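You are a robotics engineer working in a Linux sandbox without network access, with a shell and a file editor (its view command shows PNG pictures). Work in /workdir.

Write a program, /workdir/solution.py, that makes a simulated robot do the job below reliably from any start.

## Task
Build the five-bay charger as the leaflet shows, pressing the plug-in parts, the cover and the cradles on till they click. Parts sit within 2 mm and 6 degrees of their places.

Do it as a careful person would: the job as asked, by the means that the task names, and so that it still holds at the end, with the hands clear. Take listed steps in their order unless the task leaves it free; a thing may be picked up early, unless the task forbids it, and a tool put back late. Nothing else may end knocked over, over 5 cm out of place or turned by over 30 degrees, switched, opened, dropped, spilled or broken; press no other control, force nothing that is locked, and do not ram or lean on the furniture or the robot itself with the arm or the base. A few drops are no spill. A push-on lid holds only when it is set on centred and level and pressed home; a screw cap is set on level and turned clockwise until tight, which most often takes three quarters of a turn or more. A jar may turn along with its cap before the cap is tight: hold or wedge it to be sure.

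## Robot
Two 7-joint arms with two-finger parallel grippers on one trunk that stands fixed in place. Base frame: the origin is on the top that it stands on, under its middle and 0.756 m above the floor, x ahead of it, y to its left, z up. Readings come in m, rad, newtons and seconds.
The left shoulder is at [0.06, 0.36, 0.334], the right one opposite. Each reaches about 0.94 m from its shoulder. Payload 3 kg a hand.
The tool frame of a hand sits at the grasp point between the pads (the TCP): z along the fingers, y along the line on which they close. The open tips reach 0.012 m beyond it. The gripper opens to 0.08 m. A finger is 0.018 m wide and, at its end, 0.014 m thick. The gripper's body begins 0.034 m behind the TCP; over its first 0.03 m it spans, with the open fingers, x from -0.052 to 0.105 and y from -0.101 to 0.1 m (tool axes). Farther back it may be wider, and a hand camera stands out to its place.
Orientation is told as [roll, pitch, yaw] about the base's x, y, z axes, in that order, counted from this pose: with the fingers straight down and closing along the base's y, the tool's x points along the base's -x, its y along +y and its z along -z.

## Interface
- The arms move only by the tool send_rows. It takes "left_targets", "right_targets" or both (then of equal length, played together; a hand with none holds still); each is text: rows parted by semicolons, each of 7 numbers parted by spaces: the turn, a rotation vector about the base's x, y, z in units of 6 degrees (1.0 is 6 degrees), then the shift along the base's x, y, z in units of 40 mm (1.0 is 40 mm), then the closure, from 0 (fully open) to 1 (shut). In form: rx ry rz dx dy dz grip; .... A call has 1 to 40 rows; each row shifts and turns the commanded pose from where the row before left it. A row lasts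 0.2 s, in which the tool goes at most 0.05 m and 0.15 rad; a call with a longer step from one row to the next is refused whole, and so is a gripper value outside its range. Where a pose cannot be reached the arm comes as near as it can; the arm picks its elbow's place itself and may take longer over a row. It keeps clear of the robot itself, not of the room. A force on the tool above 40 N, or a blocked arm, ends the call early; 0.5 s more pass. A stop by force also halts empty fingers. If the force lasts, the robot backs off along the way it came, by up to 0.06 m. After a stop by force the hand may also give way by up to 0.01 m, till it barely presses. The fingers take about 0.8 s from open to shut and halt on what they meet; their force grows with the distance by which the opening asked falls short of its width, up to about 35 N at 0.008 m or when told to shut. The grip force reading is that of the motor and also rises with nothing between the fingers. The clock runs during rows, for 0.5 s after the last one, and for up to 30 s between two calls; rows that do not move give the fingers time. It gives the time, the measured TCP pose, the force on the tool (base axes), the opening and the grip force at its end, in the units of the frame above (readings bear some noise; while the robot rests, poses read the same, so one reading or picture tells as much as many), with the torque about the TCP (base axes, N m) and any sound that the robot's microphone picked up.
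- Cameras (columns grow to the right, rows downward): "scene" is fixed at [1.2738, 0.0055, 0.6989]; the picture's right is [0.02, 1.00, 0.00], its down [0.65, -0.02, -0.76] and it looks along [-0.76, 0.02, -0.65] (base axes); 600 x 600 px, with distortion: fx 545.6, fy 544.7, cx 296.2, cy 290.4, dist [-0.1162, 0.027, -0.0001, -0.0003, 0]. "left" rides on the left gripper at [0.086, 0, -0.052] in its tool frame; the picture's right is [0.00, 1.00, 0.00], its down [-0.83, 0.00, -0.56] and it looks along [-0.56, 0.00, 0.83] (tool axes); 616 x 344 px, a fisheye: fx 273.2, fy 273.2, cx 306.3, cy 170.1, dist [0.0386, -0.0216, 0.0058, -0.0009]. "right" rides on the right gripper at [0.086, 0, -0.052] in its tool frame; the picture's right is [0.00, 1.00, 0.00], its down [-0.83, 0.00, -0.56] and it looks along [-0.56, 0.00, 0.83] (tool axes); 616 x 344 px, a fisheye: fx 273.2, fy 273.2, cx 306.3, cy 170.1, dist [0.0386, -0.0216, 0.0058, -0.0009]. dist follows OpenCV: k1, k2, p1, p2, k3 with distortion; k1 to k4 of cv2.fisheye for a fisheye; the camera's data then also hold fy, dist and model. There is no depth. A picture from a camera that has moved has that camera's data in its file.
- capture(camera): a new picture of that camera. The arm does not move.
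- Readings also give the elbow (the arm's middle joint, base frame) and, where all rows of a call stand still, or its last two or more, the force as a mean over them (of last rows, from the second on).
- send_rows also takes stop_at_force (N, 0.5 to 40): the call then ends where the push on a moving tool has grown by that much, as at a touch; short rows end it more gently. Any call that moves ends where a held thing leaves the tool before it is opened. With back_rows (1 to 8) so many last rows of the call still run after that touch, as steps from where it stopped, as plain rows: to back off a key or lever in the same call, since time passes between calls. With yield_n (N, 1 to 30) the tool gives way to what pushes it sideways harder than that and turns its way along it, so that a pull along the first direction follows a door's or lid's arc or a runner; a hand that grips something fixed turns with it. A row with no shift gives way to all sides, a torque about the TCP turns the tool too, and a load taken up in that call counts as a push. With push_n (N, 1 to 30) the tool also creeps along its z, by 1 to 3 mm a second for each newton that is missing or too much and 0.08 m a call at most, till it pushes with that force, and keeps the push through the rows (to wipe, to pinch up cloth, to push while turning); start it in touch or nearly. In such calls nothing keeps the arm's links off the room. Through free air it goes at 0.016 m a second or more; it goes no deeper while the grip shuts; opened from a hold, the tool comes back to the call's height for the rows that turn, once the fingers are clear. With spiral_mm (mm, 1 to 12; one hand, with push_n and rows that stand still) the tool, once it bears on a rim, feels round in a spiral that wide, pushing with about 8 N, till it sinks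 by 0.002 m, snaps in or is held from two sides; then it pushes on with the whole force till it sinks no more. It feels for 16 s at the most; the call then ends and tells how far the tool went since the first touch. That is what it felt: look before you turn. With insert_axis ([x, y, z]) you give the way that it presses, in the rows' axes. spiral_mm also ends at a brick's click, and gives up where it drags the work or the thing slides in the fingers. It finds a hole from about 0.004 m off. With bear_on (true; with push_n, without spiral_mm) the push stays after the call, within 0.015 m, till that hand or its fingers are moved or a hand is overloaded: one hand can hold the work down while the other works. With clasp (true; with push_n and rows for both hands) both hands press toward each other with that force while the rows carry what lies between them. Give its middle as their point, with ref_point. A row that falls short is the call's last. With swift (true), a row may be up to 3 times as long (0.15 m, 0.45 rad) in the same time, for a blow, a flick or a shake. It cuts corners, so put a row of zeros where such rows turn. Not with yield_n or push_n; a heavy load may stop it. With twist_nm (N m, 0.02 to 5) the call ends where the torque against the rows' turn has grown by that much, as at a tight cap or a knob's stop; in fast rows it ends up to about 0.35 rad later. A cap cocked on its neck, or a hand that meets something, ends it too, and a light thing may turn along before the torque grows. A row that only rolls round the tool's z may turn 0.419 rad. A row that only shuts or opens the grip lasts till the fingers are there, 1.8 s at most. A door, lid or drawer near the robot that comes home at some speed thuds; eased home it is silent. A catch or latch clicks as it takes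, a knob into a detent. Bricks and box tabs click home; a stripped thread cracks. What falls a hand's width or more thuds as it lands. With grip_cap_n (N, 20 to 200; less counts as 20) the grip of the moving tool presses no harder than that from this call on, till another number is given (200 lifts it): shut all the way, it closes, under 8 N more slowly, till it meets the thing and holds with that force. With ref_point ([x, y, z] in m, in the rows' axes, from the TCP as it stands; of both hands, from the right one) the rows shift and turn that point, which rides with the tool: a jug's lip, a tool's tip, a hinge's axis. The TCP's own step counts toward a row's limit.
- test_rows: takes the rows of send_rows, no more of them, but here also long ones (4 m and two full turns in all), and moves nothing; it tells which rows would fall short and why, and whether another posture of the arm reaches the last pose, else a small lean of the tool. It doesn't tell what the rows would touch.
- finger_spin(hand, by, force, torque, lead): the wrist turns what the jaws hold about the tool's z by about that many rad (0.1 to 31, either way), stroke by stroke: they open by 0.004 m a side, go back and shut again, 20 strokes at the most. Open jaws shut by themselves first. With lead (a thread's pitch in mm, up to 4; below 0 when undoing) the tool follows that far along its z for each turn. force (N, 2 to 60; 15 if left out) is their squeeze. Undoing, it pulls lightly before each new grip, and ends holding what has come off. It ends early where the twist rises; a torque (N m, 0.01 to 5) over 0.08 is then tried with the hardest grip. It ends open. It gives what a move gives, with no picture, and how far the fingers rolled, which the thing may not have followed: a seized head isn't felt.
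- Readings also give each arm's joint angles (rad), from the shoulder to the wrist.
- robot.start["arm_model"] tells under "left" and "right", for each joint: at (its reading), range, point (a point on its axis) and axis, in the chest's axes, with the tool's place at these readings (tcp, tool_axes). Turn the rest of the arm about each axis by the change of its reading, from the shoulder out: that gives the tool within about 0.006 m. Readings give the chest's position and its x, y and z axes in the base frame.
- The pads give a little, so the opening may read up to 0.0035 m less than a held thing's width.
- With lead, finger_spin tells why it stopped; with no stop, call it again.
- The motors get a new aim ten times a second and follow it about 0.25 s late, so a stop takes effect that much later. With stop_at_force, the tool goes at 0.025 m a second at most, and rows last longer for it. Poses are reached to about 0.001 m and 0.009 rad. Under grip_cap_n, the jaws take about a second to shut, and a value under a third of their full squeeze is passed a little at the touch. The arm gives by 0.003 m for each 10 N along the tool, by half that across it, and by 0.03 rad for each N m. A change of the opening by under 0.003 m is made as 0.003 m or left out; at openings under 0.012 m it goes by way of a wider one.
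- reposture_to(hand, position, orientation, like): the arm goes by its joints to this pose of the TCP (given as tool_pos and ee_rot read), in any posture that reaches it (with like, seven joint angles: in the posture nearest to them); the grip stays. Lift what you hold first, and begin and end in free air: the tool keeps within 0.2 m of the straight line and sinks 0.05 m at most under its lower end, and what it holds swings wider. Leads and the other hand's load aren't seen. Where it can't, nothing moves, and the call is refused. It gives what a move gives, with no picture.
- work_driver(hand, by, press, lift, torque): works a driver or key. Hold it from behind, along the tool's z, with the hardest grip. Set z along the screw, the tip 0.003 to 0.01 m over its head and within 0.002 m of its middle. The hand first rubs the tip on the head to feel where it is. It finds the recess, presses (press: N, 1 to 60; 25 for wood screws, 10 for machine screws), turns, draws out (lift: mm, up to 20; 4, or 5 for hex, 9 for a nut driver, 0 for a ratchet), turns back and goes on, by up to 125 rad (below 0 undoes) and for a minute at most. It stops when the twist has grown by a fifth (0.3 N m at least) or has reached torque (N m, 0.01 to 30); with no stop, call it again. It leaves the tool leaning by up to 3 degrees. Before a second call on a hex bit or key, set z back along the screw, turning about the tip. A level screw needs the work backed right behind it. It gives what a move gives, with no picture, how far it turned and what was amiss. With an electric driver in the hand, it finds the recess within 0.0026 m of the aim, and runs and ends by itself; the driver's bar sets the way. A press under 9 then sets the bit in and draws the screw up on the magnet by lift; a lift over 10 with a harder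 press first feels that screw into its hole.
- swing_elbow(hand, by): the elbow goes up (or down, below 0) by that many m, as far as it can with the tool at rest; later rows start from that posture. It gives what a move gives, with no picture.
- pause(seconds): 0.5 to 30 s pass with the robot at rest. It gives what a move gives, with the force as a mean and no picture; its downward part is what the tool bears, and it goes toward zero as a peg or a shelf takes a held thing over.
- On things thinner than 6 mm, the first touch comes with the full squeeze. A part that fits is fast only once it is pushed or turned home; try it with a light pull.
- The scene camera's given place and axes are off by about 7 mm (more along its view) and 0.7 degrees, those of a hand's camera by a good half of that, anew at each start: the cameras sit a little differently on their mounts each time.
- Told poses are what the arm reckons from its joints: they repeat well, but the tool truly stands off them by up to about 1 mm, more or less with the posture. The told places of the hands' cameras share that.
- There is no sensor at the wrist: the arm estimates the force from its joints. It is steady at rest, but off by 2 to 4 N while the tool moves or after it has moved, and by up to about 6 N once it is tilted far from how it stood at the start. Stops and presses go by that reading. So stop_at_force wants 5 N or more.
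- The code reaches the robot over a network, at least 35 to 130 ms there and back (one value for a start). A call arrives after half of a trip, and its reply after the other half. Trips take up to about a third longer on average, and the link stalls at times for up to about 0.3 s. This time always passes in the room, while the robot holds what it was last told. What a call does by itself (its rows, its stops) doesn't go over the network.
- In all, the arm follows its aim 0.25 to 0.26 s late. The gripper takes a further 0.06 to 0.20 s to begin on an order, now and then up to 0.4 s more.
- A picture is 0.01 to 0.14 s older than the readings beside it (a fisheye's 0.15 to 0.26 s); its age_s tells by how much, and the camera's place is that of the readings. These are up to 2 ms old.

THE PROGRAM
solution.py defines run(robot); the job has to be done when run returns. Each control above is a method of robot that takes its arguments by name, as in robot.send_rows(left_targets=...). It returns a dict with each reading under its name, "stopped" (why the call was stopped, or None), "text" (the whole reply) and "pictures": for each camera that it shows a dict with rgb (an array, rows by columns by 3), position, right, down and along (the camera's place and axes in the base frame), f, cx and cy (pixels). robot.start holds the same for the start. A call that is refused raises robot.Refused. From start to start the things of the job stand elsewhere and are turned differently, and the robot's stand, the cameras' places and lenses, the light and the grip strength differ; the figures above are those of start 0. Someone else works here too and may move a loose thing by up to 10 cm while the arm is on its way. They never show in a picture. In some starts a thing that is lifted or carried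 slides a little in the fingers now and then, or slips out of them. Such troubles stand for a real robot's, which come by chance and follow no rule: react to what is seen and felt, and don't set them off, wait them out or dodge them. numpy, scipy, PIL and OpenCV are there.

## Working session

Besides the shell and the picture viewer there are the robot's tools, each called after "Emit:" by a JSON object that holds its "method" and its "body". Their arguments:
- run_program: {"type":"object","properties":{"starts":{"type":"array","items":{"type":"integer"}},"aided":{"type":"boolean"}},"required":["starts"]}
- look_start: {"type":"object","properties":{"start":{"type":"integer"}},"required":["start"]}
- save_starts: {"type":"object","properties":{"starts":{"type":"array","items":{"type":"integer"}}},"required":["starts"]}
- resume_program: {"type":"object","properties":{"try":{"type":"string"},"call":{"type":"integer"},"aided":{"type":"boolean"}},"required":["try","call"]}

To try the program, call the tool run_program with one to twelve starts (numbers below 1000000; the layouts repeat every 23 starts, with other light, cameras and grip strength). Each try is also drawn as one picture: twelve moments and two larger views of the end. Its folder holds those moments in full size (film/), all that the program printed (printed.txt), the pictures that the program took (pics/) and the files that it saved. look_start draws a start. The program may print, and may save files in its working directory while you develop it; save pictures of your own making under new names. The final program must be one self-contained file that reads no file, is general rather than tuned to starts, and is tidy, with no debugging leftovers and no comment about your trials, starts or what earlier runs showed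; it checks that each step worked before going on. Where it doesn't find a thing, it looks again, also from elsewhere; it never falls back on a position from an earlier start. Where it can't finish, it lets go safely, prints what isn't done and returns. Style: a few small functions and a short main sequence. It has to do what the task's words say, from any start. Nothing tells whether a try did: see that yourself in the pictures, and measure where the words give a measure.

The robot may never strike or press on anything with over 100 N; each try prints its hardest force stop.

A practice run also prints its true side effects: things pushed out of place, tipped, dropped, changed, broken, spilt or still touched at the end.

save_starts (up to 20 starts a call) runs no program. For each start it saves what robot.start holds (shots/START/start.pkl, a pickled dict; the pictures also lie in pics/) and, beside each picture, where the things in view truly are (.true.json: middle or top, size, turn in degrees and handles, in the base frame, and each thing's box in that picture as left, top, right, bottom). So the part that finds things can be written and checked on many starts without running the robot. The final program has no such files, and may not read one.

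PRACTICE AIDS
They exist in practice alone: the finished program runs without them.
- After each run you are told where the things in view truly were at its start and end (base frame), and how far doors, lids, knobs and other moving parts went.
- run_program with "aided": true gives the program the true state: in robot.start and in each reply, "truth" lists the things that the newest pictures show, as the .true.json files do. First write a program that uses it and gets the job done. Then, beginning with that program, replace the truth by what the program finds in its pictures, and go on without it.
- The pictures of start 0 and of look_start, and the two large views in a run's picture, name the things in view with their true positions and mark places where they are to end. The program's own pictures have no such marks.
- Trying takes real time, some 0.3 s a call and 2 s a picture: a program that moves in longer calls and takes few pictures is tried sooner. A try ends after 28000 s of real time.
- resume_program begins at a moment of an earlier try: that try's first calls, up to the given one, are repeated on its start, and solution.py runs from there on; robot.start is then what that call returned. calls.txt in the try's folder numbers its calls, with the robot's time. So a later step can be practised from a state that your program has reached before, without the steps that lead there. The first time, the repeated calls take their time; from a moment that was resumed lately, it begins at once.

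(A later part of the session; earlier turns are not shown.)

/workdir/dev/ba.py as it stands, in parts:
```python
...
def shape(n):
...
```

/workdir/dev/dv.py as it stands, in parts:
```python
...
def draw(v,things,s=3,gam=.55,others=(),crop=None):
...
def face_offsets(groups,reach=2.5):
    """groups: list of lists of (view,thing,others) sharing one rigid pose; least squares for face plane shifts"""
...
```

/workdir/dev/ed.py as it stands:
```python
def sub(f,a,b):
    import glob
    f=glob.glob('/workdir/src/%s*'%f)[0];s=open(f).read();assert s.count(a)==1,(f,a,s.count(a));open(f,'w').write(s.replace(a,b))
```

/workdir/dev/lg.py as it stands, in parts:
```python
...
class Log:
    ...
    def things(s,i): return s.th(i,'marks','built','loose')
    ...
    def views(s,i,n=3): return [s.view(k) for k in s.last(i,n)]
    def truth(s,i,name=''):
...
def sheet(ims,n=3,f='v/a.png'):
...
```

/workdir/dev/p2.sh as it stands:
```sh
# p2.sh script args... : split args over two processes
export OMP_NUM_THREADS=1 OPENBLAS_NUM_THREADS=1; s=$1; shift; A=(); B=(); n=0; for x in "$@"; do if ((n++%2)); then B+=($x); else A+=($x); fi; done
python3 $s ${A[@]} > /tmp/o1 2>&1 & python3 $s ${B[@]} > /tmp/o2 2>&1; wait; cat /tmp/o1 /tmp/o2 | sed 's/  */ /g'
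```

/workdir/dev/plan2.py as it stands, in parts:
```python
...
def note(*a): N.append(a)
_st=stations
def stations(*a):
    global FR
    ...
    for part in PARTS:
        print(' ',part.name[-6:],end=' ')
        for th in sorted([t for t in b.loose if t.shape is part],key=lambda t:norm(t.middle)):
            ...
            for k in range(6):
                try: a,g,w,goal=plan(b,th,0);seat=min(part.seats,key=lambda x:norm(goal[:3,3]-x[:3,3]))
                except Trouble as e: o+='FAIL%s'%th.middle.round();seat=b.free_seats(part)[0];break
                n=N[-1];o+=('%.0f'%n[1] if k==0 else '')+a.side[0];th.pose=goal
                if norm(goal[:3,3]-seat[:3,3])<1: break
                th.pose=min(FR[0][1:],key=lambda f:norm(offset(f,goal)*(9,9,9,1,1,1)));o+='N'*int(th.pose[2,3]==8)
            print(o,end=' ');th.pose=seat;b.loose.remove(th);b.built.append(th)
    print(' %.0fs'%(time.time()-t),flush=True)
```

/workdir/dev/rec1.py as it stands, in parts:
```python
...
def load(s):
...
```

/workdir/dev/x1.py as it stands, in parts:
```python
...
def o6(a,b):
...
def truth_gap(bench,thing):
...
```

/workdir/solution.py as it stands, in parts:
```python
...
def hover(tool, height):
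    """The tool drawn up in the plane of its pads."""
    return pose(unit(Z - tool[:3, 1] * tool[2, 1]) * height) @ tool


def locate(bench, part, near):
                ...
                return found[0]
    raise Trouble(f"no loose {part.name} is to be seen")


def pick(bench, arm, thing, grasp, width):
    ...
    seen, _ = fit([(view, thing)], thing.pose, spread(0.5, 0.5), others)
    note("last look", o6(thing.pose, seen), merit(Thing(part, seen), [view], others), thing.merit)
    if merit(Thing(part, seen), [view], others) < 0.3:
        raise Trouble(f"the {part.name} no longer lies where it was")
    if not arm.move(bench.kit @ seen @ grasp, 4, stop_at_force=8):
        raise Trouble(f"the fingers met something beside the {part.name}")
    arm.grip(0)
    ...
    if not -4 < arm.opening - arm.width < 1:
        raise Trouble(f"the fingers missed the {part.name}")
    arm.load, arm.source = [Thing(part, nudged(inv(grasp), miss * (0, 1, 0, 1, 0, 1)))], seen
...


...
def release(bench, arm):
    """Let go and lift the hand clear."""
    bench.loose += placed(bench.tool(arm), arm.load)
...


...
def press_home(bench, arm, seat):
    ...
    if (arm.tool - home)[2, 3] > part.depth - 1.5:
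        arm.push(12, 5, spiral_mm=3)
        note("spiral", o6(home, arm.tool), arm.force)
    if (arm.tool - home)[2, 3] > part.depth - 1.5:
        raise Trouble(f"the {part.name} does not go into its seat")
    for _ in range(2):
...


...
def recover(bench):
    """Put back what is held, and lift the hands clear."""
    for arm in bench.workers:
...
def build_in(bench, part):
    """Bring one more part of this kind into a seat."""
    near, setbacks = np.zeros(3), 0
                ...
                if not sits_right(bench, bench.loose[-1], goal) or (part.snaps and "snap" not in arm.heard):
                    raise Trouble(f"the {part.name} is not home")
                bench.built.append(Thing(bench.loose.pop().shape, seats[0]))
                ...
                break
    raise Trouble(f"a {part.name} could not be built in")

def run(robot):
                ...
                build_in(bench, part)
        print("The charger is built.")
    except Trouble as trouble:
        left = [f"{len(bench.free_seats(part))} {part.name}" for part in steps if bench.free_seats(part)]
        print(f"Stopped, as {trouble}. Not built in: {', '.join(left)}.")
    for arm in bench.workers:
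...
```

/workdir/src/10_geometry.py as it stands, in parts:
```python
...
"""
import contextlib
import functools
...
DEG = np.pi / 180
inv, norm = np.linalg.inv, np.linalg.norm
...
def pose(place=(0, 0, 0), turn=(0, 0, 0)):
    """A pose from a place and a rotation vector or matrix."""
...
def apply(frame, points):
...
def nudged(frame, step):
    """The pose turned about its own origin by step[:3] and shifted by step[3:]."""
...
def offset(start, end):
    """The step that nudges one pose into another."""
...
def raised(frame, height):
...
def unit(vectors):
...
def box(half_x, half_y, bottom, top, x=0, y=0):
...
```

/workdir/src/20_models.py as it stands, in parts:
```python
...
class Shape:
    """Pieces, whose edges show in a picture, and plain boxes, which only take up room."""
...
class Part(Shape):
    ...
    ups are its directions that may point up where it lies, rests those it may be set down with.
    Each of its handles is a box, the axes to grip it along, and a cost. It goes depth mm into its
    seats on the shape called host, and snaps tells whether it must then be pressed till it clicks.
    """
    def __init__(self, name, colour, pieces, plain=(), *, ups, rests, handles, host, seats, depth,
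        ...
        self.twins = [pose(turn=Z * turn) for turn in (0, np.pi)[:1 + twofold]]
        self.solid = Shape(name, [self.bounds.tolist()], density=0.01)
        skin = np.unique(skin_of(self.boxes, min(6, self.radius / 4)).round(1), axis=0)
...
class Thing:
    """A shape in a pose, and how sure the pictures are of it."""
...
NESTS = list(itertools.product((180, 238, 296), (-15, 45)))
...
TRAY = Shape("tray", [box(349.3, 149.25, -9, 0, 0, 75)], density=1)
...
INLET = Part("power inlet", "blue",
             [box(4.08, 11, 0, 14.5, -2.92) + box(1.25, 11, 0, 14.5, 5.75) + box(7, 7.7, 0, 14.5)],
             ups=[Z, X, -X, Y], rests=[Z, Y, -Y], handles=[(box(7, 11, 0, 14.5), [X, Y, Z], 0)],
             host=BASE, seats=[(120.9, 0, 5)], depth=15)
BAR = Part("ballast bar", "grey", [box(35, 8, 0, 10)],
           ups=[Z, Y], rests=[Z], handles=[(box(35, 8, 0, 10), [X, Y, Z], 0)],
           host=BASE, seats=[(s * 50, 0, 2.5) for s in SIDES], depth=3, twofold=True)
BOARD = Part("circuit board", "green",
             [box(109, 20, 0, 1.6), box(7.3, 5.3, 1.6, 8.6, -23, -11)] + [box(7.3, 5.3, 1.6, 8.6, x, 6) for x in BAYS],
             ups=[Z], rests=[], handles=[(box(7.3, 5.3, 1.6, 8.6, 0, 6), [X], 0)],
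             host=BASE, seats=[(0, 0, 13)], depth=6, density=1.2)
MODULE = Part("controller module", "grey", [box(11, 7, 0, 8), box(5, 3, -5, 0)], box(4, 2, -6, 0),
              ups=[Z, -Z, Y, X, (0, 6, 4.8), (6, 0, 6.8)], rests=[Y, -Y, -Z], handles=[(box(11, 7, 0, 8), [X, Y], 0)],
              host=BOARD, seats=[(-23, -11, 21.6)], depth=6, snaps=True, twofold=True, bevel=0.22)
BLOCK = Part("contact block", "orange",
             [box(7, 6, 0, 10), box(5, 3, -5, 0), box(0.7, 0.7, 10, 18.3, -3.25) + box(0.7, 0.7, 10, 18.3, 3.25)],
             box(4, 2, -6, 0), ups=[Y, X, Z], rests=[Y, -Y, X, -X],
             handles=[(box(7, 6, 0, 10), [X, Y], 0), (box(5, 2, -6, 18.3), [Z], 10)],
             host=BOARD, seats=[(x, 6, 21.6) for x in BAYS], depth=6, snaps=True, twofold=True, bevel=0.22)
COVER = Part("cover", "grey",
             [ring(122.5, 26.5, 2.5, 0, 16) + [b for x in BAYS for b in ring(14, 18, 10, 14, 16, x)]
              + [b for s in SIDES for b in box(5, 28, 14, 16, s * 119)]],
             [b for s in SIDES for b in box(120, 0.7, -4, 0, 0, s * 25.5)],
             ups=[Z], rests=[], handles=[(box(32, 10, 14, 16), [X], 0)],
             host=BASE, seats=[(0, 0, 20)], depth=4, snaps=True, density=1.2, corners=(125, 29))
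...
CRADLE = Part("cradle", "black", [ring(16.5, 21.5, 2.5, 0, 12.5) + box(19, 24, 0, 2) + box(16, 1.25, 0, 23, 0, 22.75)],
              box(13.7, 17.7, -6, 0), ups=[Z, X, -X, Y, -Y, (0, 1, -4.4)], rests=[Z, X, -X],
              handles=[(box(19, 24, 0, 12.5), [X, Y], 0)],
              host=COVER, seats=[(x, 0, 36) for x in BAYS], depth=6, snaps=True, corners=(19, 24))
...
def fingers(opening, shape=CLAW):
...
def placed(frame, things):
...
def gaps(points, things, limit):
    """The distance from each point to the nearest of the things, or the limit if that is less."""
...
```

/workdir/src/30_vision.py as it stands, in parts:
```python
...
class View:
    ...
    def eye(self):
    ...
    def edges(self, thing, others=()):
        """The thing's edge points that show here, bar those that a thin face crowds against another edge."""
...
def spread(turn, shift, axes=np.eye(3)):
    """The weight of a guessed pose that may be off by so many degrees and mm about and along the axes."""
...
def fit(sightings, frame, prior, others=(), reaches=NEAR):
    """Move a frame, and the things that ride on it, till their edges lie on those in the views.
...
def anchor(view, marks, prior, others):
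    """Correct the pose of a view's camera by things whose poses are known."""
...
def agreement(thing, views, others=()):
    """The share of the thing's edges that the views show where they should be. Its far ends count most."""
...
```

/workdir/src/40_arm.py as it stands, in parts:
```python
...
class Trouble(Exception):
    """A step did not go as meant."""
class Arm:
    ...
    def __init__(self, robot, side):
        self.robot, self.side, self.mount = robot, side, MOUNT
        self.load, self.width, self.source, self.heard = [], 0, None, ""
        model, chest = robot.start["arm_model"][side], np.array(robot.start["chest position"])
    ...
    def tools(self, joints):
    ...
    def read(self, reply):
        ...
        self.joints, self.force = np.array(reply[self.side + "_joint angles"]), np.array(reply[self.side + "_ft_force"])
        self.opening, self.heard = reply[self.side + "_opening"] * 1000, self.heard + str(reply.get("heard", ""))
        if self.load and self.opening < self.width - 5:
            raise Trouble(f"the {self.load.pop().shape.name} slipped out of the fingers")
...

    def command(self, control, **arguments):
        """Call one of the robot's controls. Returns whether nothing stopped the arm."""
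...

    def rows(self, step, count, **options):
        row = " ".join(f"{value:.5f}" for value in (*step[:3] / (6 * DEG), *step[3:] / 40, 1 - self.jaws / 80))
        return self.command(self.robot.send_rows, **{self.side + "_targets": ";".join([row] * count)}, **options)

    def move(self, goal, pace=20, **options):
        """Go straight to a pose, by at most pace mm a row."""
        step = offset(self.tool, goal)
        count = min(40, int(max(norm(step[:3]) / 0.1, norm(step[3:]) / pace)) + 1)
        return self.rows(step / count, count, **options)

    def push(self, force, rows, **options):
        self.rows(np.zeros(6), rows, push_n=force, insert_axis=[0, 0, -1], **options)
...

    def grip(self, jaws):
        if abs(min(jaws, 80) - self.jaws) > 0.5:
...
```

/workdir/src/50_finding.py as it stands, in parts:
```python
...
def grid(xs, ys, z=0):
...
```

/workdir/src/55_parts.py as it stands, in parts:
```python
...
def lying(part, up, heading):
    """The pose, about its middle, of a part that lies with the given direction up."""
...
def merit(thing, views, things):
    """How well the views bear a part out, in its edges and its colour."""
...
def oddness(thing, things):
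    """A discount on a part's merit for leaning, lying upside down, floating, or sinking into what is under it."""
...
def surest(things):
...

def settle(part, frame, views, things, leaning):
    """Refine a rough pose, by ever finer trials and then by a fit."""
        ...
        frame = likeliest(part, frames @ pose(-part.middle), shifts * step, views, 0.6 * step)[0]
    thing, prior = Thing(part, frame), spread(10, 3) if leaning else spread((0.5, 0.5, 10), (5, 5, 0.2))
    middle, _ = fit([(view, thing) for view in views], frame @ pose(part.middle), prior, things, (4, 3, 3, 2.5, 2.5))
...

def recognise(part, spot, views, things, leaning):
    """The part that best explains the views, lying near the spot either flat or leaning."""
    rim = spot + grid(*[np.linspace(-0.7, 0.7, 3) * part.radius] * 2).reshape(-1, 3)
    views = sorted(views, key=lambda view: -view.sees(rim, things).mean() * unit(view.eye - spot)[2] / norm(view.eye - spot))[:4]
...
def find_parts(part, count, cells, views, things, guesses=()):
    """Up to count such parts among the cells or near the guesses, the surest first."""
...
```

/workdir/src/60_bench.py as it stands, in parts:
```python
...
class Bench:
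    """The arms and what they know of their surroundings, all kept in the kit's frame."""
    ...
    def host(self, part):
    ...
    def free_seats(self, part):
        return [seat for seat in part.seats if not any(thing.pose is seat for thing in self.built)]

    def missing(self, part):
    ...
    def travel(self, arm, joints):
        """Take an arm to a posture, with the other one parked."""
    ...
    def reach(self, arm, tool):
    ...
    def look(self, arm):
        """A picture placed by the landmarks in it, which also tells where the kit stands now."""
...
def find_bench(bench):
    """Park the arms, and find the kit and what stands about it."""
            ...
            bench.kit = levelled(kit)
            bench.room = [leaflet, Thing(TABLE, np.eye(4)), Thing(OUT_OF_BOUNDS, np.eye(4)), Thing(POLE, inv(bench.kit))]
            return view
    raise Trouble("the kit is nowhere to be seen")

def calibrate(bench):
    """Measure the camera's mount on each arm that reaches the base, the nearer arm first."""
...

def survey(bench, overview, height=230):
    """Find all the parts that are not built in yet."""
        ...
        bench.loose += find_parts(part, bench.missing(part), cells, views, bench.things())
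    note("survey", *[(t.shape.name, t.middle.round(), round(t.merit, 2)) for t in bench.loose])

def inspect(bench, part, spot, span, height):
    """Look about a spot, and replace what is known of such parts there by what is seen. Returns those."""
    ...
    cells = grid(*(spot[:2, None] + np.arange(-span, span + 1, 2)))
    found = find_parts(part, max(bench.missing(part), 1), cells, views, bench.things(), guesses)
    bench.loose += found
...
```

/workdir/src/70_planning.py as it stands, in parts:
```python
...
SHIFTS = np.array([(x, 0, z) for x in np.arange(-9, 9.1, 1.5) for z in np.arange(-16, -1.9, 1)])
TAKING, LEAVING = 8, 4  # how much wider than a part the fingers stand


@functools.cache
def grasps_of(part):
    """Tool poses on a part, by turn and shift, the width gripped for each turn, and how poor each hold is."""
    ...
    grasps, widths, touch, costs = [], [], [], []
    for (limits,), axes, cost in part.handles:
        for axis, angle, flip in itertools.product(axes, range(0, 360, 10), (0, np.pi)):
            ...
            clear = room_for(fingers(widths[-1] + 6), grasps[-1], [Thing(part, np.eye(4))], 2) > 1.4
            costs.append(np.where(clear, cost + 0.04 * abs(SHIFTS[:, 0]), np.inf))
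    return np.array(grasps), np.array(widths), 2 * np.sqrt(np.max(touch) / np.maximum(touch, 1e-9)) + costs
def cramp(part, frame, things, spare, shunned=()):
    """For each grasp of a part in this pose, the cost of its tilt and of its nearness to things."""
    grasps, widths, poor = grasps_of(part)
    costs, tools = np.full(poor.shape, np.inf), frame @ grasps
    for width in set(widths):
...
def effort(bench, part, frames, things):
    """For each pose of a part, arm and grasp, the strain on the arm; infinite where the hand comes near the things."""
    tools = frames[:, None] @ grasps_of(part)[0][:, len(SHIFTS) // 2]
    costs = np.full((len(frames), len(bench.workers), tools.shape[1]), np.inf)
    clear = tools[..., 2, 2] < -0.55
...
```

```bash
cd /workdir; grep -h "SEATED cover\|SEATED controller\|inspect cover" runs/012_start{0,2,3,13}/notes.txt | cut -c1-100; cat > /tmp/a.py <<'E'
exec(open('/workdir/dev/lg.py').read())
import re
ims=[];GR=[]
for run in ('012_start2','012_start3','012_start13'):
    G=Log(run);txt=open(G.dir+'/notes.txt').read()
    for m in re.finditer(r'\[(\d+)\] SEATED controller',txt): print(G.truth(int(m[1]),'module'))
    i=int(re.search(r'\[(\d+)\] SEATED cover',txt)[1]);V=G.views(i);T=[t for t in G.things(i) if t.shape is not COVER];t=Thing(COVER,COVER.seats[0])
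    print([v.eye.round() for v in V],G.truth(i,'cover'))
    GR.append([(v,t,T) for v in V])
    if run[-1]!='2': ims+=[draw(v,[t],4,others=T,crop=(np.array([x,0,25]),220)) for v,x in ((V[1],0),(V[2],100))]
face_offsets(GR);sheet(ims,2)
E
python3 /tmp/a.py
```

```text
[218] SEATED controller module [-0.05  1.5  -0.43 -0.16  0.03  0.4 ] 0.67
[374] SEATED controller module [ 8.76  1.89  0.82  0.15 -1.05  2.71] 0.63
[402] SEATED controller module [ 0.77  1.32  0.43  0.23 -0.04  0.64] 0.66
[742] inspect cover [-25.64 190.03  13.92] 16 (array([-26.9, 187.4,  13.7]), np.float64(0.7))
[765] SEATED cover [-3.86 -0.17  0.1   0.53 -1.03  0.24] 0.69
[221] SEATED controller module [-0.17  2.1  -0.62  0.38  0.12  0.58] 0.71
[623] inspect cover [  0.21 177.18  14.32] 16 (array([  0.2, 176.8,  13.9]), np.float64(0.62))
[649] SEATED cover [-3.67 -0.26  0.14  0.84 -0.75  0.13] 0.65
[223] SEATED controller module [ 4.37  0.92 -0.72  0.16 -0.43  0.84] 0.63
[502] inspect cover [  9.97 180.25  14.49] 16 (array([  9.8, 180.2,  14.3]), np.float64(0.69))
[527] SEATED cover [-3.45 -0.14  0.13  0.74 -0.99  0.37] 0.66
[('module', array([-22.5, -12.2,  25.2]), 0, 10)]
[('module', array([-22.5, -10.9,  23.9]), 1, 1)]
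[array([ 97., 115., 219.]), array([  2.,  47., 219.]), array([-94., 115., 219.])] [('cover', array([ 0.8, -0.4, 25.3]), 0, 0)]
[('module', array([-21.8, -10.9,  23.4]), 0, 1)]
[array([ 96., 111., 209.]), array([  1.,  44., 210.]), array([-95., 111., 210.])] [('cover', array([ 0.9,  0.1, 26. ]), 0, 0)]
[('module', array([-20.8, -11.1,  24. ]), -1, 5)]
[array([ 93., 112., 219.]), array([ -3.,  45., 219.]), array([-98., 112., 220.])] [('cover', array([ 0.6, -0.5, 25.4]), 0, 0)]
cover x-106>-105.92 x-78>-78.15 x-60>-59.96 x-32>-32.15 x-14>-14.01 x32>32.12 x78>78.12 x125>124.48 y-29>-28.72 y-18>-18.12 y18>17.72 y29>29.15 z14>14.97 z16>15.14
```

View /workdir/v/a.png

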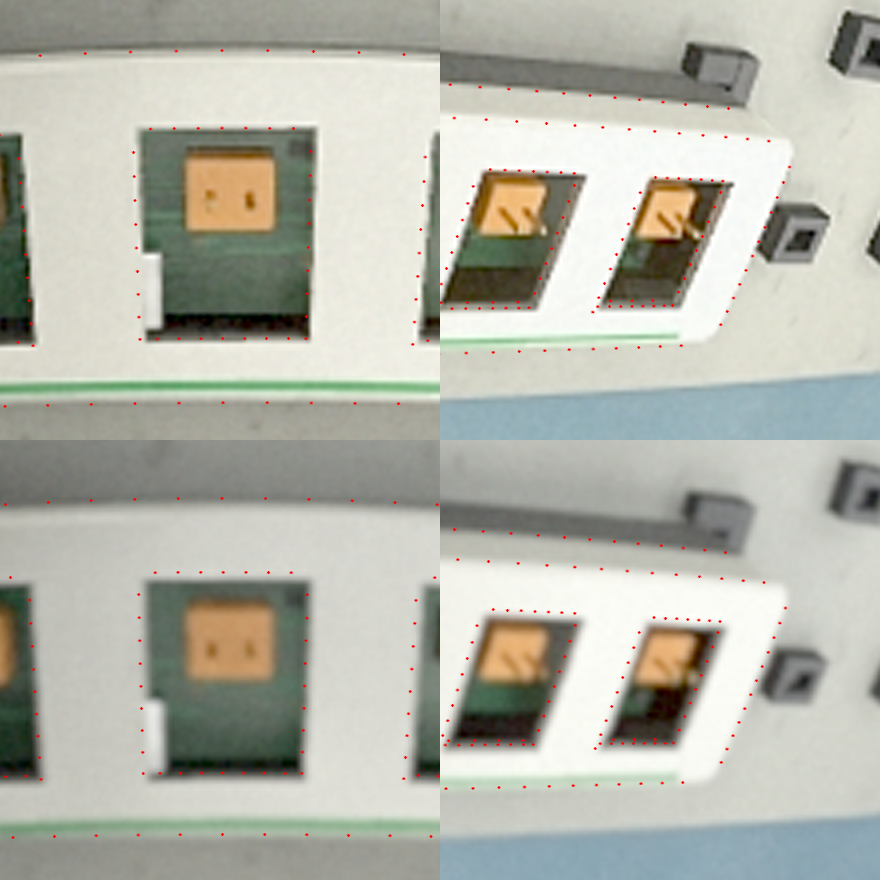

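```bash
cd /workdir; cat > /tmp/a.py <<'E'
exec(open('/workdir/dev/ed.py').read())
sub('10','import contextlib','import collections\nimport contextlib')
# models
sub('20','''        self.solid = Shape(''','''        self.overlook = 190 if self.radius > 100 else 110  # the height from which a camera measures it well
        self.solid = Shape(''')
sub('20','ups=[Z, X, -X, Y], rests=[Z, Y, -Y], handles','ups=[Z, X, -X, Y], rests=[Z, X, -X, Y, -Y], handles')
sub('20','ups=[Z, Y], rests=[Z], handles','ups=[Z, Y], rests=[Z, Y], handles')
sub('20','rests=[Y, -Y, -Z], handles=[(box(11, 7, 0, 8), [X, Y], 0)],','rests=[X, -X, Y, -Y, -Z],\n              handles=[(box(11, 7, 0, 8), [X, Y], 0)],')
sub('20','handles=[(box(7, 6, 0, 10), [X, Y], 0), (box(5, 2, -6, 18.3), [Z], 10)]','handles=[(box(7, 6, 0, 10), [X, Y], 0)]')
sub('20','handles=[(box(32, 10, 14, 16), [X], 0)]','handles=[(box(32, 10, 14, 16), [X], 0), (box(10, 29, 0, 16), [Y], 0)]')
sub('20','rests=[Z, X, -X],\n','rests=[Z, X, -X, Y, -Y],\n')
sub('20','''is a box, the axes to grip it along, and a cost. It goes depth mm into its
    seats''','''is a box and the axes to grip it along. It goes depth mm into its
    seats''')
f='/workdir/src/20_models.py';s=open(f).read();open(f,'w').write(s.replace('], 0)','])'))
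# arm
sub('40','self.load, self.width, self.source, self.heard = [], 0, None, ""','self.load, self.width, self.source, self.clicked = [], 0, None, False')
sub('40','''        self.opening, self.heard = reply[self.side + "_opening"] * 1000, self.heard + str(reply.get("heard", ""))
''','''        self.opening, heard = reply[self.side + "_opening"] * 1000, str(reply.get("heard"))
        if "snap" in heard or "pop" in heard:
            self.clicked = heard.rfind("snap") > heard.rfind("pop")
''')
s=open('/workdir/src/40_arm.py').read();a=s.index('    def command(');b=s.index('    def move(');c=s.index('    def push(');d=s.index('    def grip(')
open('/workdir/src/40_arm.py','w').write(s[:a]+'''    def rows(self, step, count, **options):
        """Send the same step so many times. Returns whether nothing stopped the arm."""
        row = " ".join(f"{value:.5f}" for value in (*step[:3] / (6 * DEG), *step[3:] / 40, 1 - self.jaws / 80))
        try:
            return self.read(self.robot.send_rows(**{self.side + "_targets": ";".join([row] * count)}, **options))
        except self.robot.Refused as refusal:
            raise Trouble(f"the {self.side} arm refused a move: {refusal}")

'''+s[b:c]+'''    def push(self, force, way=-Z, **options):
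        self.rows(np.zeros(6), 12, push_n=force, insert_axis=unit(way).tolist(), **options)

    def swing(self, joints):
        """Go by the joints to a posture; in stages if the way curves widely or the robot declines it whole."""
        halfway = (self.joints + joints) / 2
        middle, goal = self.tools(np.array([halfway, joints]))
        turn = Rotation.from_matrix(goal[:3, :3] * (-1, 1, -1)).as_euler("xyz")
        bulge = (middle - (self.tool + goal) / 2)[:3, 3]
        if norm(bulge) < 170 and bulge[2] > -45:
            with contextlib.suppress(self.robot.Refused):
                return self.read(self.robot.reposture_to(hand=self.side, position=(goal[:3, 3] / 1000).tolist(),
                                                         orientation=turn.tolist(), like=joints.tolist()))
        if abs(joints - self.joints).max() < 0.3:
            return self.move(goal)
        return self.swing(halfway) and self.swing(joints)

'''+s[d:])
# finding
sub('55','''def settle(part, frame, views, things, leaning):''','''def refine(part, frame, views, things, leaning):
    """The part as fitted to the views from a pose that is nearly right."""
    thing, prior = Thing(part, frame), spread(100 / part.radius, 3) if leaning else spread((0.5, 0.5, 10), (5, 5, 0.2))
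    middle, _ = fit([(view, thing) for view in views], frame @ pose(part.middle), prior, things, (4, 3, 3, 2.5, 2.5))
    thing.pose = middle @ pose(-part.middle)
    thing.merit = merit(thing, views, things) - oddness(thing, things)
    return thing


def settle(part, frame, views, things, leaning):''')
s=open('/workdir/src/55_parts.py').read();a=s.index('    thing, prior = Thing(part, frame), spread(10, 3)');b=s.index('\n\ndef recognise')
open('/workdir/src/55_parts.py','w').write(s[:a]+'    return refine(part, frame, views, things, leaning)\n'+s[b:])
# bench
sub('60','''        return [seat for seat in part.seats if not any(thing.pose is seat for thing in self.built)]''',
'''        return [seat for seat in part.seats
                if not any(thing.shape is part and norm((thing.pose - seat)[:, 3]) < 20 for thing in self.built)]''')
sub('60','''inv(bench.kit))]
            return view
''','''inv(bench.kit))]
            return
''')
s=open('/workdir/src/60_bench.py').read();a=s.index('def survey(');b=s.index('    note("survey"')
open('/workdir/src/60_bench.py','w').write(s[:a]+'''def survey(bench, height):
    """Find all the parts that are not built in yet; first the kit itself, unless it is where it was."""
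    if not bench.workers or agreement(bench.landmarks[1], bench.views((150, 0, 0), 200), bench.things()) < 0.3:
        find_bench(bench)
        calibrate(bench)
    views = []
    for spot in ((0, 40, 0), (-240, 130, 0), (-240, -30, 0), (240, -30, 0), (240, 130, 0)):
        with contextlib.suppress(Trouble):
            views += bench.views(spot, height)
    cells, bench.loose = grid(np.arange(-500, 460, 2), np.arange(-200, 330, 2)), []
    for part in (BOARD, COVER, CRADLE, INLET, BLOCK, BAR, MODULE):
        bench.loose += find_parts(part, bench.missing(part), cells, views, bench.things() + bench.room[:1])
'''+s[b:].replace('views, bench.things(), guesses)','views, bench.things() + bench.room[:1], guesses)'))
# planning
sub('70','''the fingers stand
''','''the fingers stand
Move = collections.namedtuple("Move", "arm twist grasp width spare goal")
''')
sub('70','for (limits,), axes, cost in','for (limits,), axes in');sub('70','cost + 0.04','0.04')
s=open('/workdir/src/70_planning.py').read();a=s.index('def stations(')
open('/workdir/src/70_planning.py','w').write(s[:a]+'''def others_loose(bench, thing):
    return [Thing(other.shape.solid, other.pose) for other in bench.loose if other is not thing]


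def toll(bench, thing, frames, spares):
    """For each of these poses of a thing, the cost of holding it there with each arm, grasp and shift."""
    cramps = [cramp(thing.shape, frame, bench.things(thing) + bench.room, spare, others_loose(bench, thing))
              for frame, spare in zip(frames, spares)]
    return np.array(cramps)[:, None] + effort(bench, thing.shape, np.array(frames), [])[..., None]


def stations(bench, thing, seats):
    """The seats, the free nests and the poses to rest a thing in on the tray, and the toll of each."""
    part, loose, spots = thing.shape, others_loose(bench, thing), free_spots(bench, thing)
    nests = [pose((x, y, 8)) @ twin for x, y in NESTS for twin in part.twins
             if part.host is BOARD and gaps(np.array([(x, y, 10)]), loose, 15)[0] > 14]
    frames, tolls = seats + nests, [toll(bench, thing, seats + nests, [LEAVING] * len(seats) + [TAKING] * len(nests))]
    things = loose + [other for other in bench.things(thing) if other.shape is not TRAY]
    for up in part.rests if spots else ():
        rests = [lying(part, up, heading * DEG) for heading in range(0, 360, 30)]
        rests = [pose(spot - Z * apply(rest, part.hull)[:, 2].min()) @ rest for spot in spots for rest in rests]
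        frames += rests
        tolls.append(cramp(part, rests[0], [Thing(TRAY, np.eye(4))], TAKING)
                     + effort(bench, part, np.array(rests), things)[..., None])
    return np.array(frames), np.concatenate(tolls)


def ways_on(part, tolls, seat_count):
    """The cost of finishing by way of each station and hold, and how many steps askew to land the part there."""
    turns = np.arange(tolls.shape[2]).reshape(-1, 36, 2)
    landings = np.array([tolls[:, :, np.roll(turns, step, 1).ravel()] + abs(step) for step in (-1, 0, 1)])
    landings[::2, :seat_count] = np.inf
    to_go = np.float32([0] * seat_count + [np.inf] * (len(tolls) - seat_count))
    for _ in range(5):
        onward = landings.min(0) + to_go[:, None, None, None]
        to_go = np.minimum(to_go, (tolls + np.float32(onward.min(0) + grasps_of(part)[2] + 2)).min((1, 2, 3)))
    return landings + to_go[:, None, None, None]


def twisted(thing):
    """The thing's pose and those that closing jaws can twist it into, and how much wider they must open for each."""
    part, middle = thing.shape, pose(thing.middle)
    starts = [middle @ pose(turn=Z * twist / part.radius) @ inv(middle) @ thing.pose for twist in (0, 4, -4, 8, -8, 12, -12)]
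    sizes = np.array([abs(apply(inv(start) @ thing.pose, part.hull) - part.middle).max(0) for start in starts])
    return starts, TAKING + 2 * (sizes - sizes[0]).max(1)


def plan(bench, thing, seats, setbacks):
    """The first move of the easiest way into one of the seats, setting the part down to grip it anew where need be.

    A part may be set down one step askew, from where it settles flat. One that the jaws have twisted is
    only put down on the side that it lay on. After setbacks, chance helps to choose among similar ways.
    """
    part, (grasps, widths, poor) = thing.shape, grasps_of(thing.shape)
    frames, tolls = stations(bench, thing, seats)
    tolls += np.random.default_rng(setbacks).random((*tolls.shape[:3], 1)) * min(0.7 * setbacks, 3)
    onward, (starts, spares) = ways_on(part, tolls, len(seats)), twisted(thing)
    alike = len(seats) + np.flatnonzero(frames[len(seats):, 2, :3] @ thing.pose[2, :3] > 0.9)
    totals = toll(bench, thing, starts, spares) + poor + (spares - TAKING)[:, None, None, None]
    totals[0] += onward.min((0, 1))
    totals[1:] += onward[:, alike].min((0, 1), initial=np.inf) + 2
    if totals.min() == np.inf:
        raise Trouble(f"there is no way to grip the {part.name}")
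    start, arm, turn, shift = np.unravel_index(totals.argmin(), totals.shape)
    step, station = min(itertools.product(range(3), alike if start else range(len(frames))),
                        key=lambda landing: onward[landing][arm, turn, shift])
    goal = frames[station]
    if step != 1:
        foot = pose((*apply(goal, part.middle)[:2], apply(goal, part.hull)[:, 2].min() + 3))
        axis = (goal @ grasps[turn - turn % 2, shift])[:3, 1]
        goal = raised(foot @ pose(turn=axis * (1 - step) * 10 * DEG) @ inv(foot) @ goal, 1)
    note("plan", totals.min() + 2, bench.workers[arm].side, widths[turn], SHIFTS[shift], "twist", start, "tilt", [round(np.arccos(-(f @ grasps[turn, shift])[2, 2] * 0.99999) / DEG) for f in (thing.pose, frames[station], goal)], goal[:3, 3], goal[2, :3])
    return Move(bench.workers[arm], inv(thing.pose) @ starts[start], grasps[turn, shift], widths[turn], spares[start], goal)
''')
sub('70','costs, tools = np.full(poor.shape, np.inf), frame @ grasps','costs, tools = np.full(poor.shape, np.inf, np.float32), frame @ grasps')
sub('70','tools.shape[1]), np.inf)','tools.shape[1]), np.inf, np.float32)')
sub('70','"""The cost of finishing by way of each station and hold, and how many steps askew to land the part there."""','"""The cost of finishing from each station and hold, with the part landed there a step askew either way or true."""')
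E
python3 /tmp/a.py; grep -n "handles\|np.cumprod" src/20_models.py | cut -c1-150
cat > src/80_skills.py <<'E'


# ---------------------------------------------------------------- handling a part

def hover(tool, height):
    """The tool drawn up in the plane of its pads."""
    return pose(unit(Z - tool[:3, 1] * tool[2, 1]) * height) @ tool


def locate(bench, part, near, setbacks):
    """A loose part of this kind, measured from close by: the nearest to a spot, or after setbacks another."""
    for search in range(4):
        if bench.missing(part) > 0 and search < 2:
            with contextlib.suppress(Trouble):
                inspect(bench, part, near, 130, 200)
        if bench.missing(part) > 0 or search > 1 or (search, setbacks % 4) == (0, 3):
            survey(bench, 210 - 20 * search)
        known = sorted((thing.middle for thing in bench.loose if thing.shape is part), key=lambda spot: norm(spot - near))
        if known:
            near = known[(search == 0) * (setbacks // 2) % len(known)]
            found = inspect(bench, part, near, 16, part.overlook)
            if found:
                return found[0]
    raise Trouble(f"no loose {part.name} is to be seen")


def take_hold(bench, thing, move):
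    """Close the fingers on a thing. Returns its pose in the tool's frame."""
    part, arm, others = thing.shape, move.arm, bench.things(thing)
    arm.width = move.width
    arm.grip(move.width + move.spare)
    bench.reach(arm, hover(thing.pose @ move.twist @ move.grasp, 25))
    view = bench.look(arm)
    seen, _ = fit([(view, thing)], thing.pose, spread(0.5, 0.5), others)
    note("last look", o6(thing.pose, seen), merit(Thing(part, seen), [view], others), thing.merit, len(view.edges(thing, others)))
    if len(view.edges(thing, others)) > 20 and merit(Thing(part, seen), [view], others) < 0.25:
        raise Trouble(f"the {part.name} no longer lies where it was")
    if not arm.move(bench.kit @ seen @ move.twist @ move.grasp, 4, stop_at_force=8):
        raise Trouble(f"the fingers met something beside the {part.name}")
    arm.grip(0)
    miss = offset(inv(move.grasp), inv(bench.tool(arm)) @ seen @ move.twist)
    note("gripped", arm.width, arm.opening, miss[3:], arm.force)
    if not -4 < arm.opening - move.width < 1 + move.spare - TAKING:
        raise Trouble(f"the fingers missed the {part.name}")
    return nudged(inv(move.grasp), miss * (0, 1, 0, 1, 0, 1))


def pick(bench, thing, move):
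    move.arm.load, move.arm.source = [Thing(thing.shape, take_hold(bench, thing, move))], thing.pose @ move.twist
    bench.loose.remove(thing)
    move.arm.move(raised(move.arm.tool, 30), 6)


def release(bench, arm):
    """Let go and lift the hand clear."""
    bench.loose += placed(bench.tool(arm), arm.load)
    arm.load = []
    arm.grip(max(arm.width, arm.opening) + LEAVING)
    arm.move(hover(arm.tool, 35), 7)


def check_load(bench, arm, view):
    """Measure anew where the part sits in the fingers."""
    tool = view.pose @ inv(arm.mount)
    thing, = placed(tool, arm.load)
    sight = unit(thing.middle - view.eye)
    axes = np.c_[np.cross(tool[:3, 1], sight), tool[:3, 1], sight]
    thing.pose, _ = fit([(view, thing)], thing.pose, spread((0.2, 0.1, 0.2), (1, 0.3, 0.1), axes), bench.things())
    note("load", o6(arm.load[0].pose, inv(tool) @ thing.pose), merit(thing, [view], bench.things()), arm.opening, truth_gap(bench, thing))
    arm.load = placed(inv(tool), [thing])


def on_host(bench, host, view, held=()):
    """Place a view by what a part goes into alone, since that has some play."""
    anchor(view, [host], spread((0.12, 0.12, 0.5), (1, 1, 0.3)), bench.things() + list(held))
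    return view


def line_up(bench, arm, goal, host, slacks):
    """Bring the part just over its goal, looking till it is within the next slack. Returns the tool's pose at the goal."""
    part = arm.load[0].shape
    bench.reach(arm, raised(goal, part.depth + 15) @ inv(arm.load[0].pose))
    for slack in slacks:
        view = on_host(bench, host, bench.look(arm), placed(bench.tool(arm), arm.load))
        check_load(bench, arm, view)
        miss = offset(view.pose @ inv(arm.mount) @ arm.load[0].pose, raised(goal, part.depth + 3))
        home = arm.tool @ arm.mount @ inv(view.pose) @ goal @ inv(arm.load[0].pose)
        note("line", miss * np.r_[[1 / DEG] * 3, 1, 1, 1], agreement(host, [view], bench.things() + placed(bench.tool(arm), arm.load)))
        if max(norm(miss[3:5]), abs(miss[2]) * part.radius, abs(miss[5]) / 3) < slack:
            break
        arm.move(raised(home, part.depth + 3), 4, stop_at_force=8)
    return home


def set_down(bench, arm, rest):
    home = line_up(bench, arm, rest, bench.landmarks[1], (1, 1))
    arm.move(raised(arm.tool, (home - arm.tool)[2, 3] + 0.5), 1, stop_at_force=7)
    note("set", o6(home, arm.tool), arm.force)
    release(bench, arm)


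def press(arm):
    """Press down till it clicks. The arm's give steers it sideways, so it aims against that, to keep the push straight."""
    way = 0.25 * unit((arm.pivots[0] - arm.tool[:3, 3]) * (1, 1, 0)) - Z
    for options in ({}, {}, {"spiral_mm": 1.5}, {}):
        arm.push(30, way, **options)
        note("push", o6(_HOME[0], arm.tool), arm.force, arm.clicked, way)
        if arm.clicked:
            break
        way += np.clip(0.02 * arm.force, -0.15, 0.15) * (1, 1, 0)


def insert(bench, arm, seat):
    """Lower the part into its seat, feeling round for the way in if it catches, press it home and let go."""
    part = arm.load[0].shape
    home, arm.clicked = line_up(bench, arm, seat, bench.host(part), (0.5, 0.5, 0.6, 0.8, 1, 1.2)), False
    arm.move(raised(arm.tool, (home - arm.tool)[2, 3] - 1), 0.8, stop_at_force=10)
    note("down", o6(home, arm.tool), arm.force, _HOME.insert(0, home) or "")
    if (arm.tool - home)[2, 3] > 0.6 * part.depth:
        arm.push(12, spiral_mm=3)
        note("spiral", o6(home, arm.tool), arm.force)
    if (arm.tool - home)[2, 3] > part.depth - 1 and not arm.clicked:
        raise Trouble(f"the {part.name} does not go into its seat")
    press(arm) if part.snaps else arm.push(10)
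    note("push", o6(home, arm.tool), arm.force) if not part.snaps else 0
    if arm.clicked:
        arm.load = []
        bench.built.append(Thing(part, seat))
    release(bench, arm)


def sits_right(bench, thing, seat):
    """Measure a part at its seat from close by. Returns whether it is well within what is allowed."""
    part, others, thing.pose = thing.shape, bench.things(thing), seat
    views = [on_host(bench, bench.host(part), view) for view in bench.views(thing.middle, part.overlook)]
    seen = surest(way(part, seat, views, others, True) for way in (refine, settle))
    thing.pose, miss = seen.pose, offset(seat @ pose(part.middle), seen.pose @ pose(part.middle))
    note("SEATED", part.name, miss * np.r_[[1 / DEG] * 3, 1, 1, 1], seen.merit)
    return seen.merit > 0.35 and norm(miss[:3]) < 4 * DEG and norm(miss[3:]) < 1.8 and abs(miss[1]) * part.radius < 2


def true_up(bench, thing):
    """Check a part that has clicked in. If it leans, grip it where it is and press it straight."""
    seat = thing.pose
    for attempt in range(3):
        try:
            if sits_right(bench, thing, seat):
                return
            move = plan(bench, thing, [seat], attempt)
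            held = take_hold(bench, thing, move)
            upright = pose(thing.pose[:3, 3] * Z + seat[:3, 3] * (1, 1, 0), seat[:3, :3])
            move.arm.move(bench.kit @ upright @ inv(held), 1, stop_at_force=15)
            press(move.arm)
            release(bench, move.arm)
        except Trouble as trouble:
            recover(bench, trouble)
        finally:
            thing.pose = seat
    print(f"A {thing.shape.name} has clicked in, but may not sit straight.")


def recover(bench, trouble):
    """Put back what is held, and lift the hands clear."""
    note("TROUBLE", trouble)
    print(f"Setback: {trouble}.")
    for arm in bench.workers:
        with contextlib.suppress(Trouble):
            if arm.load:
                arm.move(raised(arm.tool, 20), 5)
                set_down(bench, arm, arm.source)
        with contextlib.suppress(Trouble):
            if arm.load:
                arm.move(raised(arm.tool, -bench.tool(arm)[2, 3]), 1, stop_at_force=6)
        with contextlib.suppress(Trouble):
            if bench.tool(arm)[2, 3] < 70:
                release(bench, arm)


def build_in(bench, part):
    """Bring one more part of this kind into a seat."""
    seats = [seat @ twin for seat in bench.free_seats(part) for twin in part.twins]
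    near, count, setbacks, moves = np.zeros(3), len(bench.built), 0, 0
    while len(bench.built) == count:
        if setbacks > 8 or moves > 16:
            raise Trouble(f"a {part.name} could not be built in")
        try:
            thing = locate(bench, part, near, setbacks)
            near = thing.middle
            move = plan(bench, thing, seats, setbacks + moves // 4)
            pick(bench, thing, move)
            near, moves = move.goal[:3, 3], moves + 1
            if not any(np.allclose(move.goal, seat) for seat in seats):
                set_down(bench, move.arm, move.goal)
                setbacks = 0
                continue
            insert(bench, move.arm, move.goal)
            if not move.arm.clicked:
                if part.snaps or not sits_right(bench, bench.loose[-1], move.goal):
                    raise Trouble(f"the {part.name} is not home")
                bench.built.append(Thing(bench.loose.pop().shape, move.goal))
        except Trouble as trouble:
            setbacks += 1
            recover(bench, trouble)
    if part.snaps:
        true_up(bench, bench.built[-1])


def run(robot):
    bench, steps = Bench(robot), (INLET, BAR, BOARD, MODULE, BLOCK, COVER, CRADLE)
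    try:
        survey(bench, 230)
        for part in steps:
            while bench.free_seats(part):
                build_in(bench, part)
        print("The charger is built.")
    except Trouble as trouble:
        left = [f"{len(bench.free_seats(part))} {part.name}" for part in steps if bench.free_seats(part)]
        print(f"Stopped, as {trouble}. Not built in: {', '.join(left)}.")
    for arm in bench.workers:
        with contextlib.suppress(Trouble):
            bench.travel(arm, arm.parked)
E
echo '_HOME=[np.eye(4)]' >> dev/x1.py
python3 - <<'E'
f='/workdir/dev/plan2.py';s=open(f).read()
s=s.replace("try: a,g,w,goal=plan(b,th,0);","try: m=plan(b,th,[x@w for x in b.free_seats(part) for w in part.twins],0);a,goal=m.arm,m.goal;").replace("+a.side[0];","+a.side[0]+('T%d'%n[6] if n[6] else '');").replace("FR[0][1:]","FR[0]")
s=s.replace("        print(' ',part.name[-6:],end=' ')","        if part not in (MODULE,BLOCK,COVER):\n            if part is not CRADLE: b.loose=[t for t in b.loose if t.shape is not part];b.built+=[Thing(part,x) for x in part.seats]\n            continue\n        print(' ',part.name[-6:],end=' ')").replace("print(o,end=' ')","print(o+('w%d'%m.width if part is COVER else ''),end=' ')")
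open(f,'w').write(s)
E
time bash dev/p2.sh dev/plan2.py 0 7 8 15
```

```text
34:    Each of its handles is a box and the axes to grip it along. It goes depth mm into its
38:    def __init__(self, name, colour, pieces, plain=(), *, ups, rests, handles, host, seats, depth,
41:        self.colour, self.ups, self.rests, self.handles = colour, unit(np.array(ups, float)), rests, handles
86:             ups=[Z, X, -X, Y], rests=[Z, X, -X, Y, -Y], handles=[(box(7, 11, 0, 14.5), [X, Y, Z])],
89:           ups=[Z, Y], rests=[Z, Y], handles=[(box(35, 8, 0, 10), [X, Y, Z])],
93:             ups=[Z], rests=[], handles=[(box(7.3, 5.3, 1.6, 8.6, 0, 6), [X])],
97:              handles=[(box(11, 7, 0, 8), [X, Y])],
102:             handles=[(box(7, 6, 0, 10), [X, Y])],
108:             ups=[Z], rests=[], handles=[(box(32, 10, 14, 16), [X]), (box(10, 29, 0, 16), [Y])],
113:              handles=[(box(19, 24, 0, 12.5), [X, Y])],
== 0 left module Traceback (most recent call last):
 File "/workdir/dev/plan2.py", line 27, in <module>
 try: m=plan(b,th,[x@w for x in b.free_seats(part) for w in part.twins],0);a,goal=m.arm,m.goal;seat=min(part.seats,key=lambda x:norm(goal[:3,3]-x[:3,3]))
 ~~~~^^^^^^^^^^^^^^^^^^^^^^^^^^^^^^^^^^^^^^^^^^^^^^^^^^^^^^^^^^^^^^
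 File "/workdir/src/70_planning.py", line 117, in plan
 part, (grasps, widths, poor) = thing.shape, grasps_of(thing.shape)
 ~~~~~~~~~^^^^^^^^^^^^^
 File "/workdir/src/70_planning.py", line 22, in grasps_of
 clear = room_for(fingers(widths[-1] + 6), grasps[-1], [Thing(part, np.eye(4))], 2) > 1.4
 ~~~~~~~~^^^^^^^^^^^^^^^^^^^^^^^^^^^^^^^^^^^^^^^^^^^^^^^^^^^^^^^^^^^^^^^^^^
 File "/workdir/src/20_models.py", line 158, in room_for
 b, a = np.nonzero(np.all([abs(local[:, i, 3] - middles[:, i, None]) - sizes[:, i, None]
 ~~~~~~~~~~^^^^^^^^^^^^^^^^^^^^^^^^^^^^^^^^^^^^^^^^^^^^^^^^^^^^^^^^^^^^^^^^^^^^^^
 < abs(spans[:, i]) @ np.ones(3) + limit for i in range(3)]))
 ^^^^^^^^^^^^^^^^^^^^^^^^^^^^^^^^^^^^^^^^^^^^^^^^^^^^^^^^^^^^
 return _wrapfunc(a, 'nonzero')
 return bound(*args, **kwds)
ValueError: Calling nonzero on 0d arrays is not allowed. Use np.atleast_1d(scalar).nonzero() instead. If the context of this error is of the form `arr[nonzero(cond)]`, just use `arr[cond]`.
== 7 left module Traceback (most recent call last):
 File "/workdir/dev/plan2.py", line 27, in <module>
 try: m=plan(b,th,[x@w for x in b.free_seats(part) for w in part.twins],0);a,goal=m.arm,m.goal;seat=min(part.seats,key=lambda x:norm(goal[:3,3]-x[:3,3]))
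 ~~~~^^^^^^^^^^^^^^^^^^^^^^^^^^^^^^^^^^^^^^^^^^^^^^^^^^^^^^^^^^^^^^
 File "/workdir/src/70_planning.py", line 117, in plan
 part, (grasps, widths, poor) = thing.shape, grasps_of(thing.shape)
 ~~~~~~~~~^^^^^^^^^^^^^
 File "/workdir/src/70_planning.py", line 22, in grasps_of
 clear = room_for(fingers(widths[-1] + 6), grasps[-1], [Thing(part, np.eye(4))], 2) > 1.4
 ~~~~~~~~^^^^^^^^^^^^^^^^^^^^^^^^^^^^^^^^^^^^^^^^^^^^^^^^^^^^^^^^^^^^^^^^^^
 File "/workdir/src/20_models.py", line 158, in room_for
 b, a = np.nonzero(np.all([abs(local[:, i, 3] - middles[:, i, None]) - sizes[:, i, None]
 ~~~~~~~~~~^^^^^^^^^^^^^^^^^^^^^^^^^^^^^^^^^^^^^^^^^^^^^^^^^^^^^^^^^^^^^^^^^^^^^^
 < abs(spans[:, i]) @ np.ones(3) + limit for i in range(3)]))
 ^^^^^^^^^^^^^^^^^^^^^^^^^^^^^^^^^^^^^^^^^^^^^^^^^^^^^^^^^^^^
 return _wrapfunc(a, 'nonzero')
 return bound(*args, **kwds)
ValueError: Calling nonzero on 0d arrays is not allowed. Use np.atleast_1d(scalar).nonzero() instead. If the context of this error is of the form `arr[nonzero(cond)]`, just use `arr[cond]`.
real	0m1.163s
user	0m1.958s
sys	0m0.178s
```

```bash
cd /workdir; sed -i 's/+ limit for i in range(3)\]))/+ limit for i in range(3)], 0))/' src/20_models.py; diff src_bak2/20_models.py src/20_models.py | grep '^>' | cut -c1-100; time bash dev/p2.sh dev/plan2.py 0 7 8 15 14 17
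```

```text
>     Each of its handles is a box and the axes to grip it along. It goes depth mm into its
>         self.overlook = 190 if self.radius > 100 else 110  # the height from which a camera measur
> NESTS = list(itertools.product((180, 238, 296), (-15, 45)))
>              ups=[Z, X, -X, Y], rests=[Z, X, -X, Y, -Y], handles=[(box(7, 11, 0, 14.5), [X, Y, Z])
>            ups=[Z, Y], rests=[Z, Y], handles=[(box(35, 8, 0, 10), [X, Y, Z])],
>              ups=[Z], rests=[], handles=[(box(7.3, 5.3, 1.6, 8.6, 0, 6), [X])],
>               ups=[Z, -Z, Y, X, (0, 6, 4.8), (6, 0, 6.8)], rests=[X, -X, Y, -Y, -Z],
>               handles=[(box(11, 7, 0, 8), [X, Y])],
>              handles=[(box(7, 6, 0, 10), [X, Y])],
>              ups=[Z], rests=[], handles=[(box(32, 10, 14, 16), [X]), (box(10, 29, 0, 16), [Y])],
>               box(13.7, 17.7, -6, 0), ups=[Z, X, -X, Y, -Y, (0, 1, -4.4)], rests=[Z, X, -X, Y, -Y]
>               handles=[(box(19, 24, 0, 12.5), [X, Y])],
== 0 left module 5l block 16ll 14ll 17llNl 13lNl 20llNl cover 4lw58 106s
== 8 left module 17llNl block 12ll 15ll 9l 20lNl 13lNl cover 4lw58 88s
== 14 left module 6l block 15ll 16ll 21llNl 20llNl 13lNl cover 4lw58 94s
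== 7 left module 4l block 33lT6lNl 18llNl 19lNl 28lT3lNl 31lT5lNl cover 4lw58 125s
== 15 left module 4l block 10l 14lr 18llNl 20lNl FAIL[308. -88. -3.] cover 4lw58 78s
== 17 right module 6l block 17rNr 18rrNr 8r 18rrNr FAIL[379. 78. -3.] cover 4rw58 81s
real	4m50.402s
user	8m58.948s
sys	0m29.759s
```

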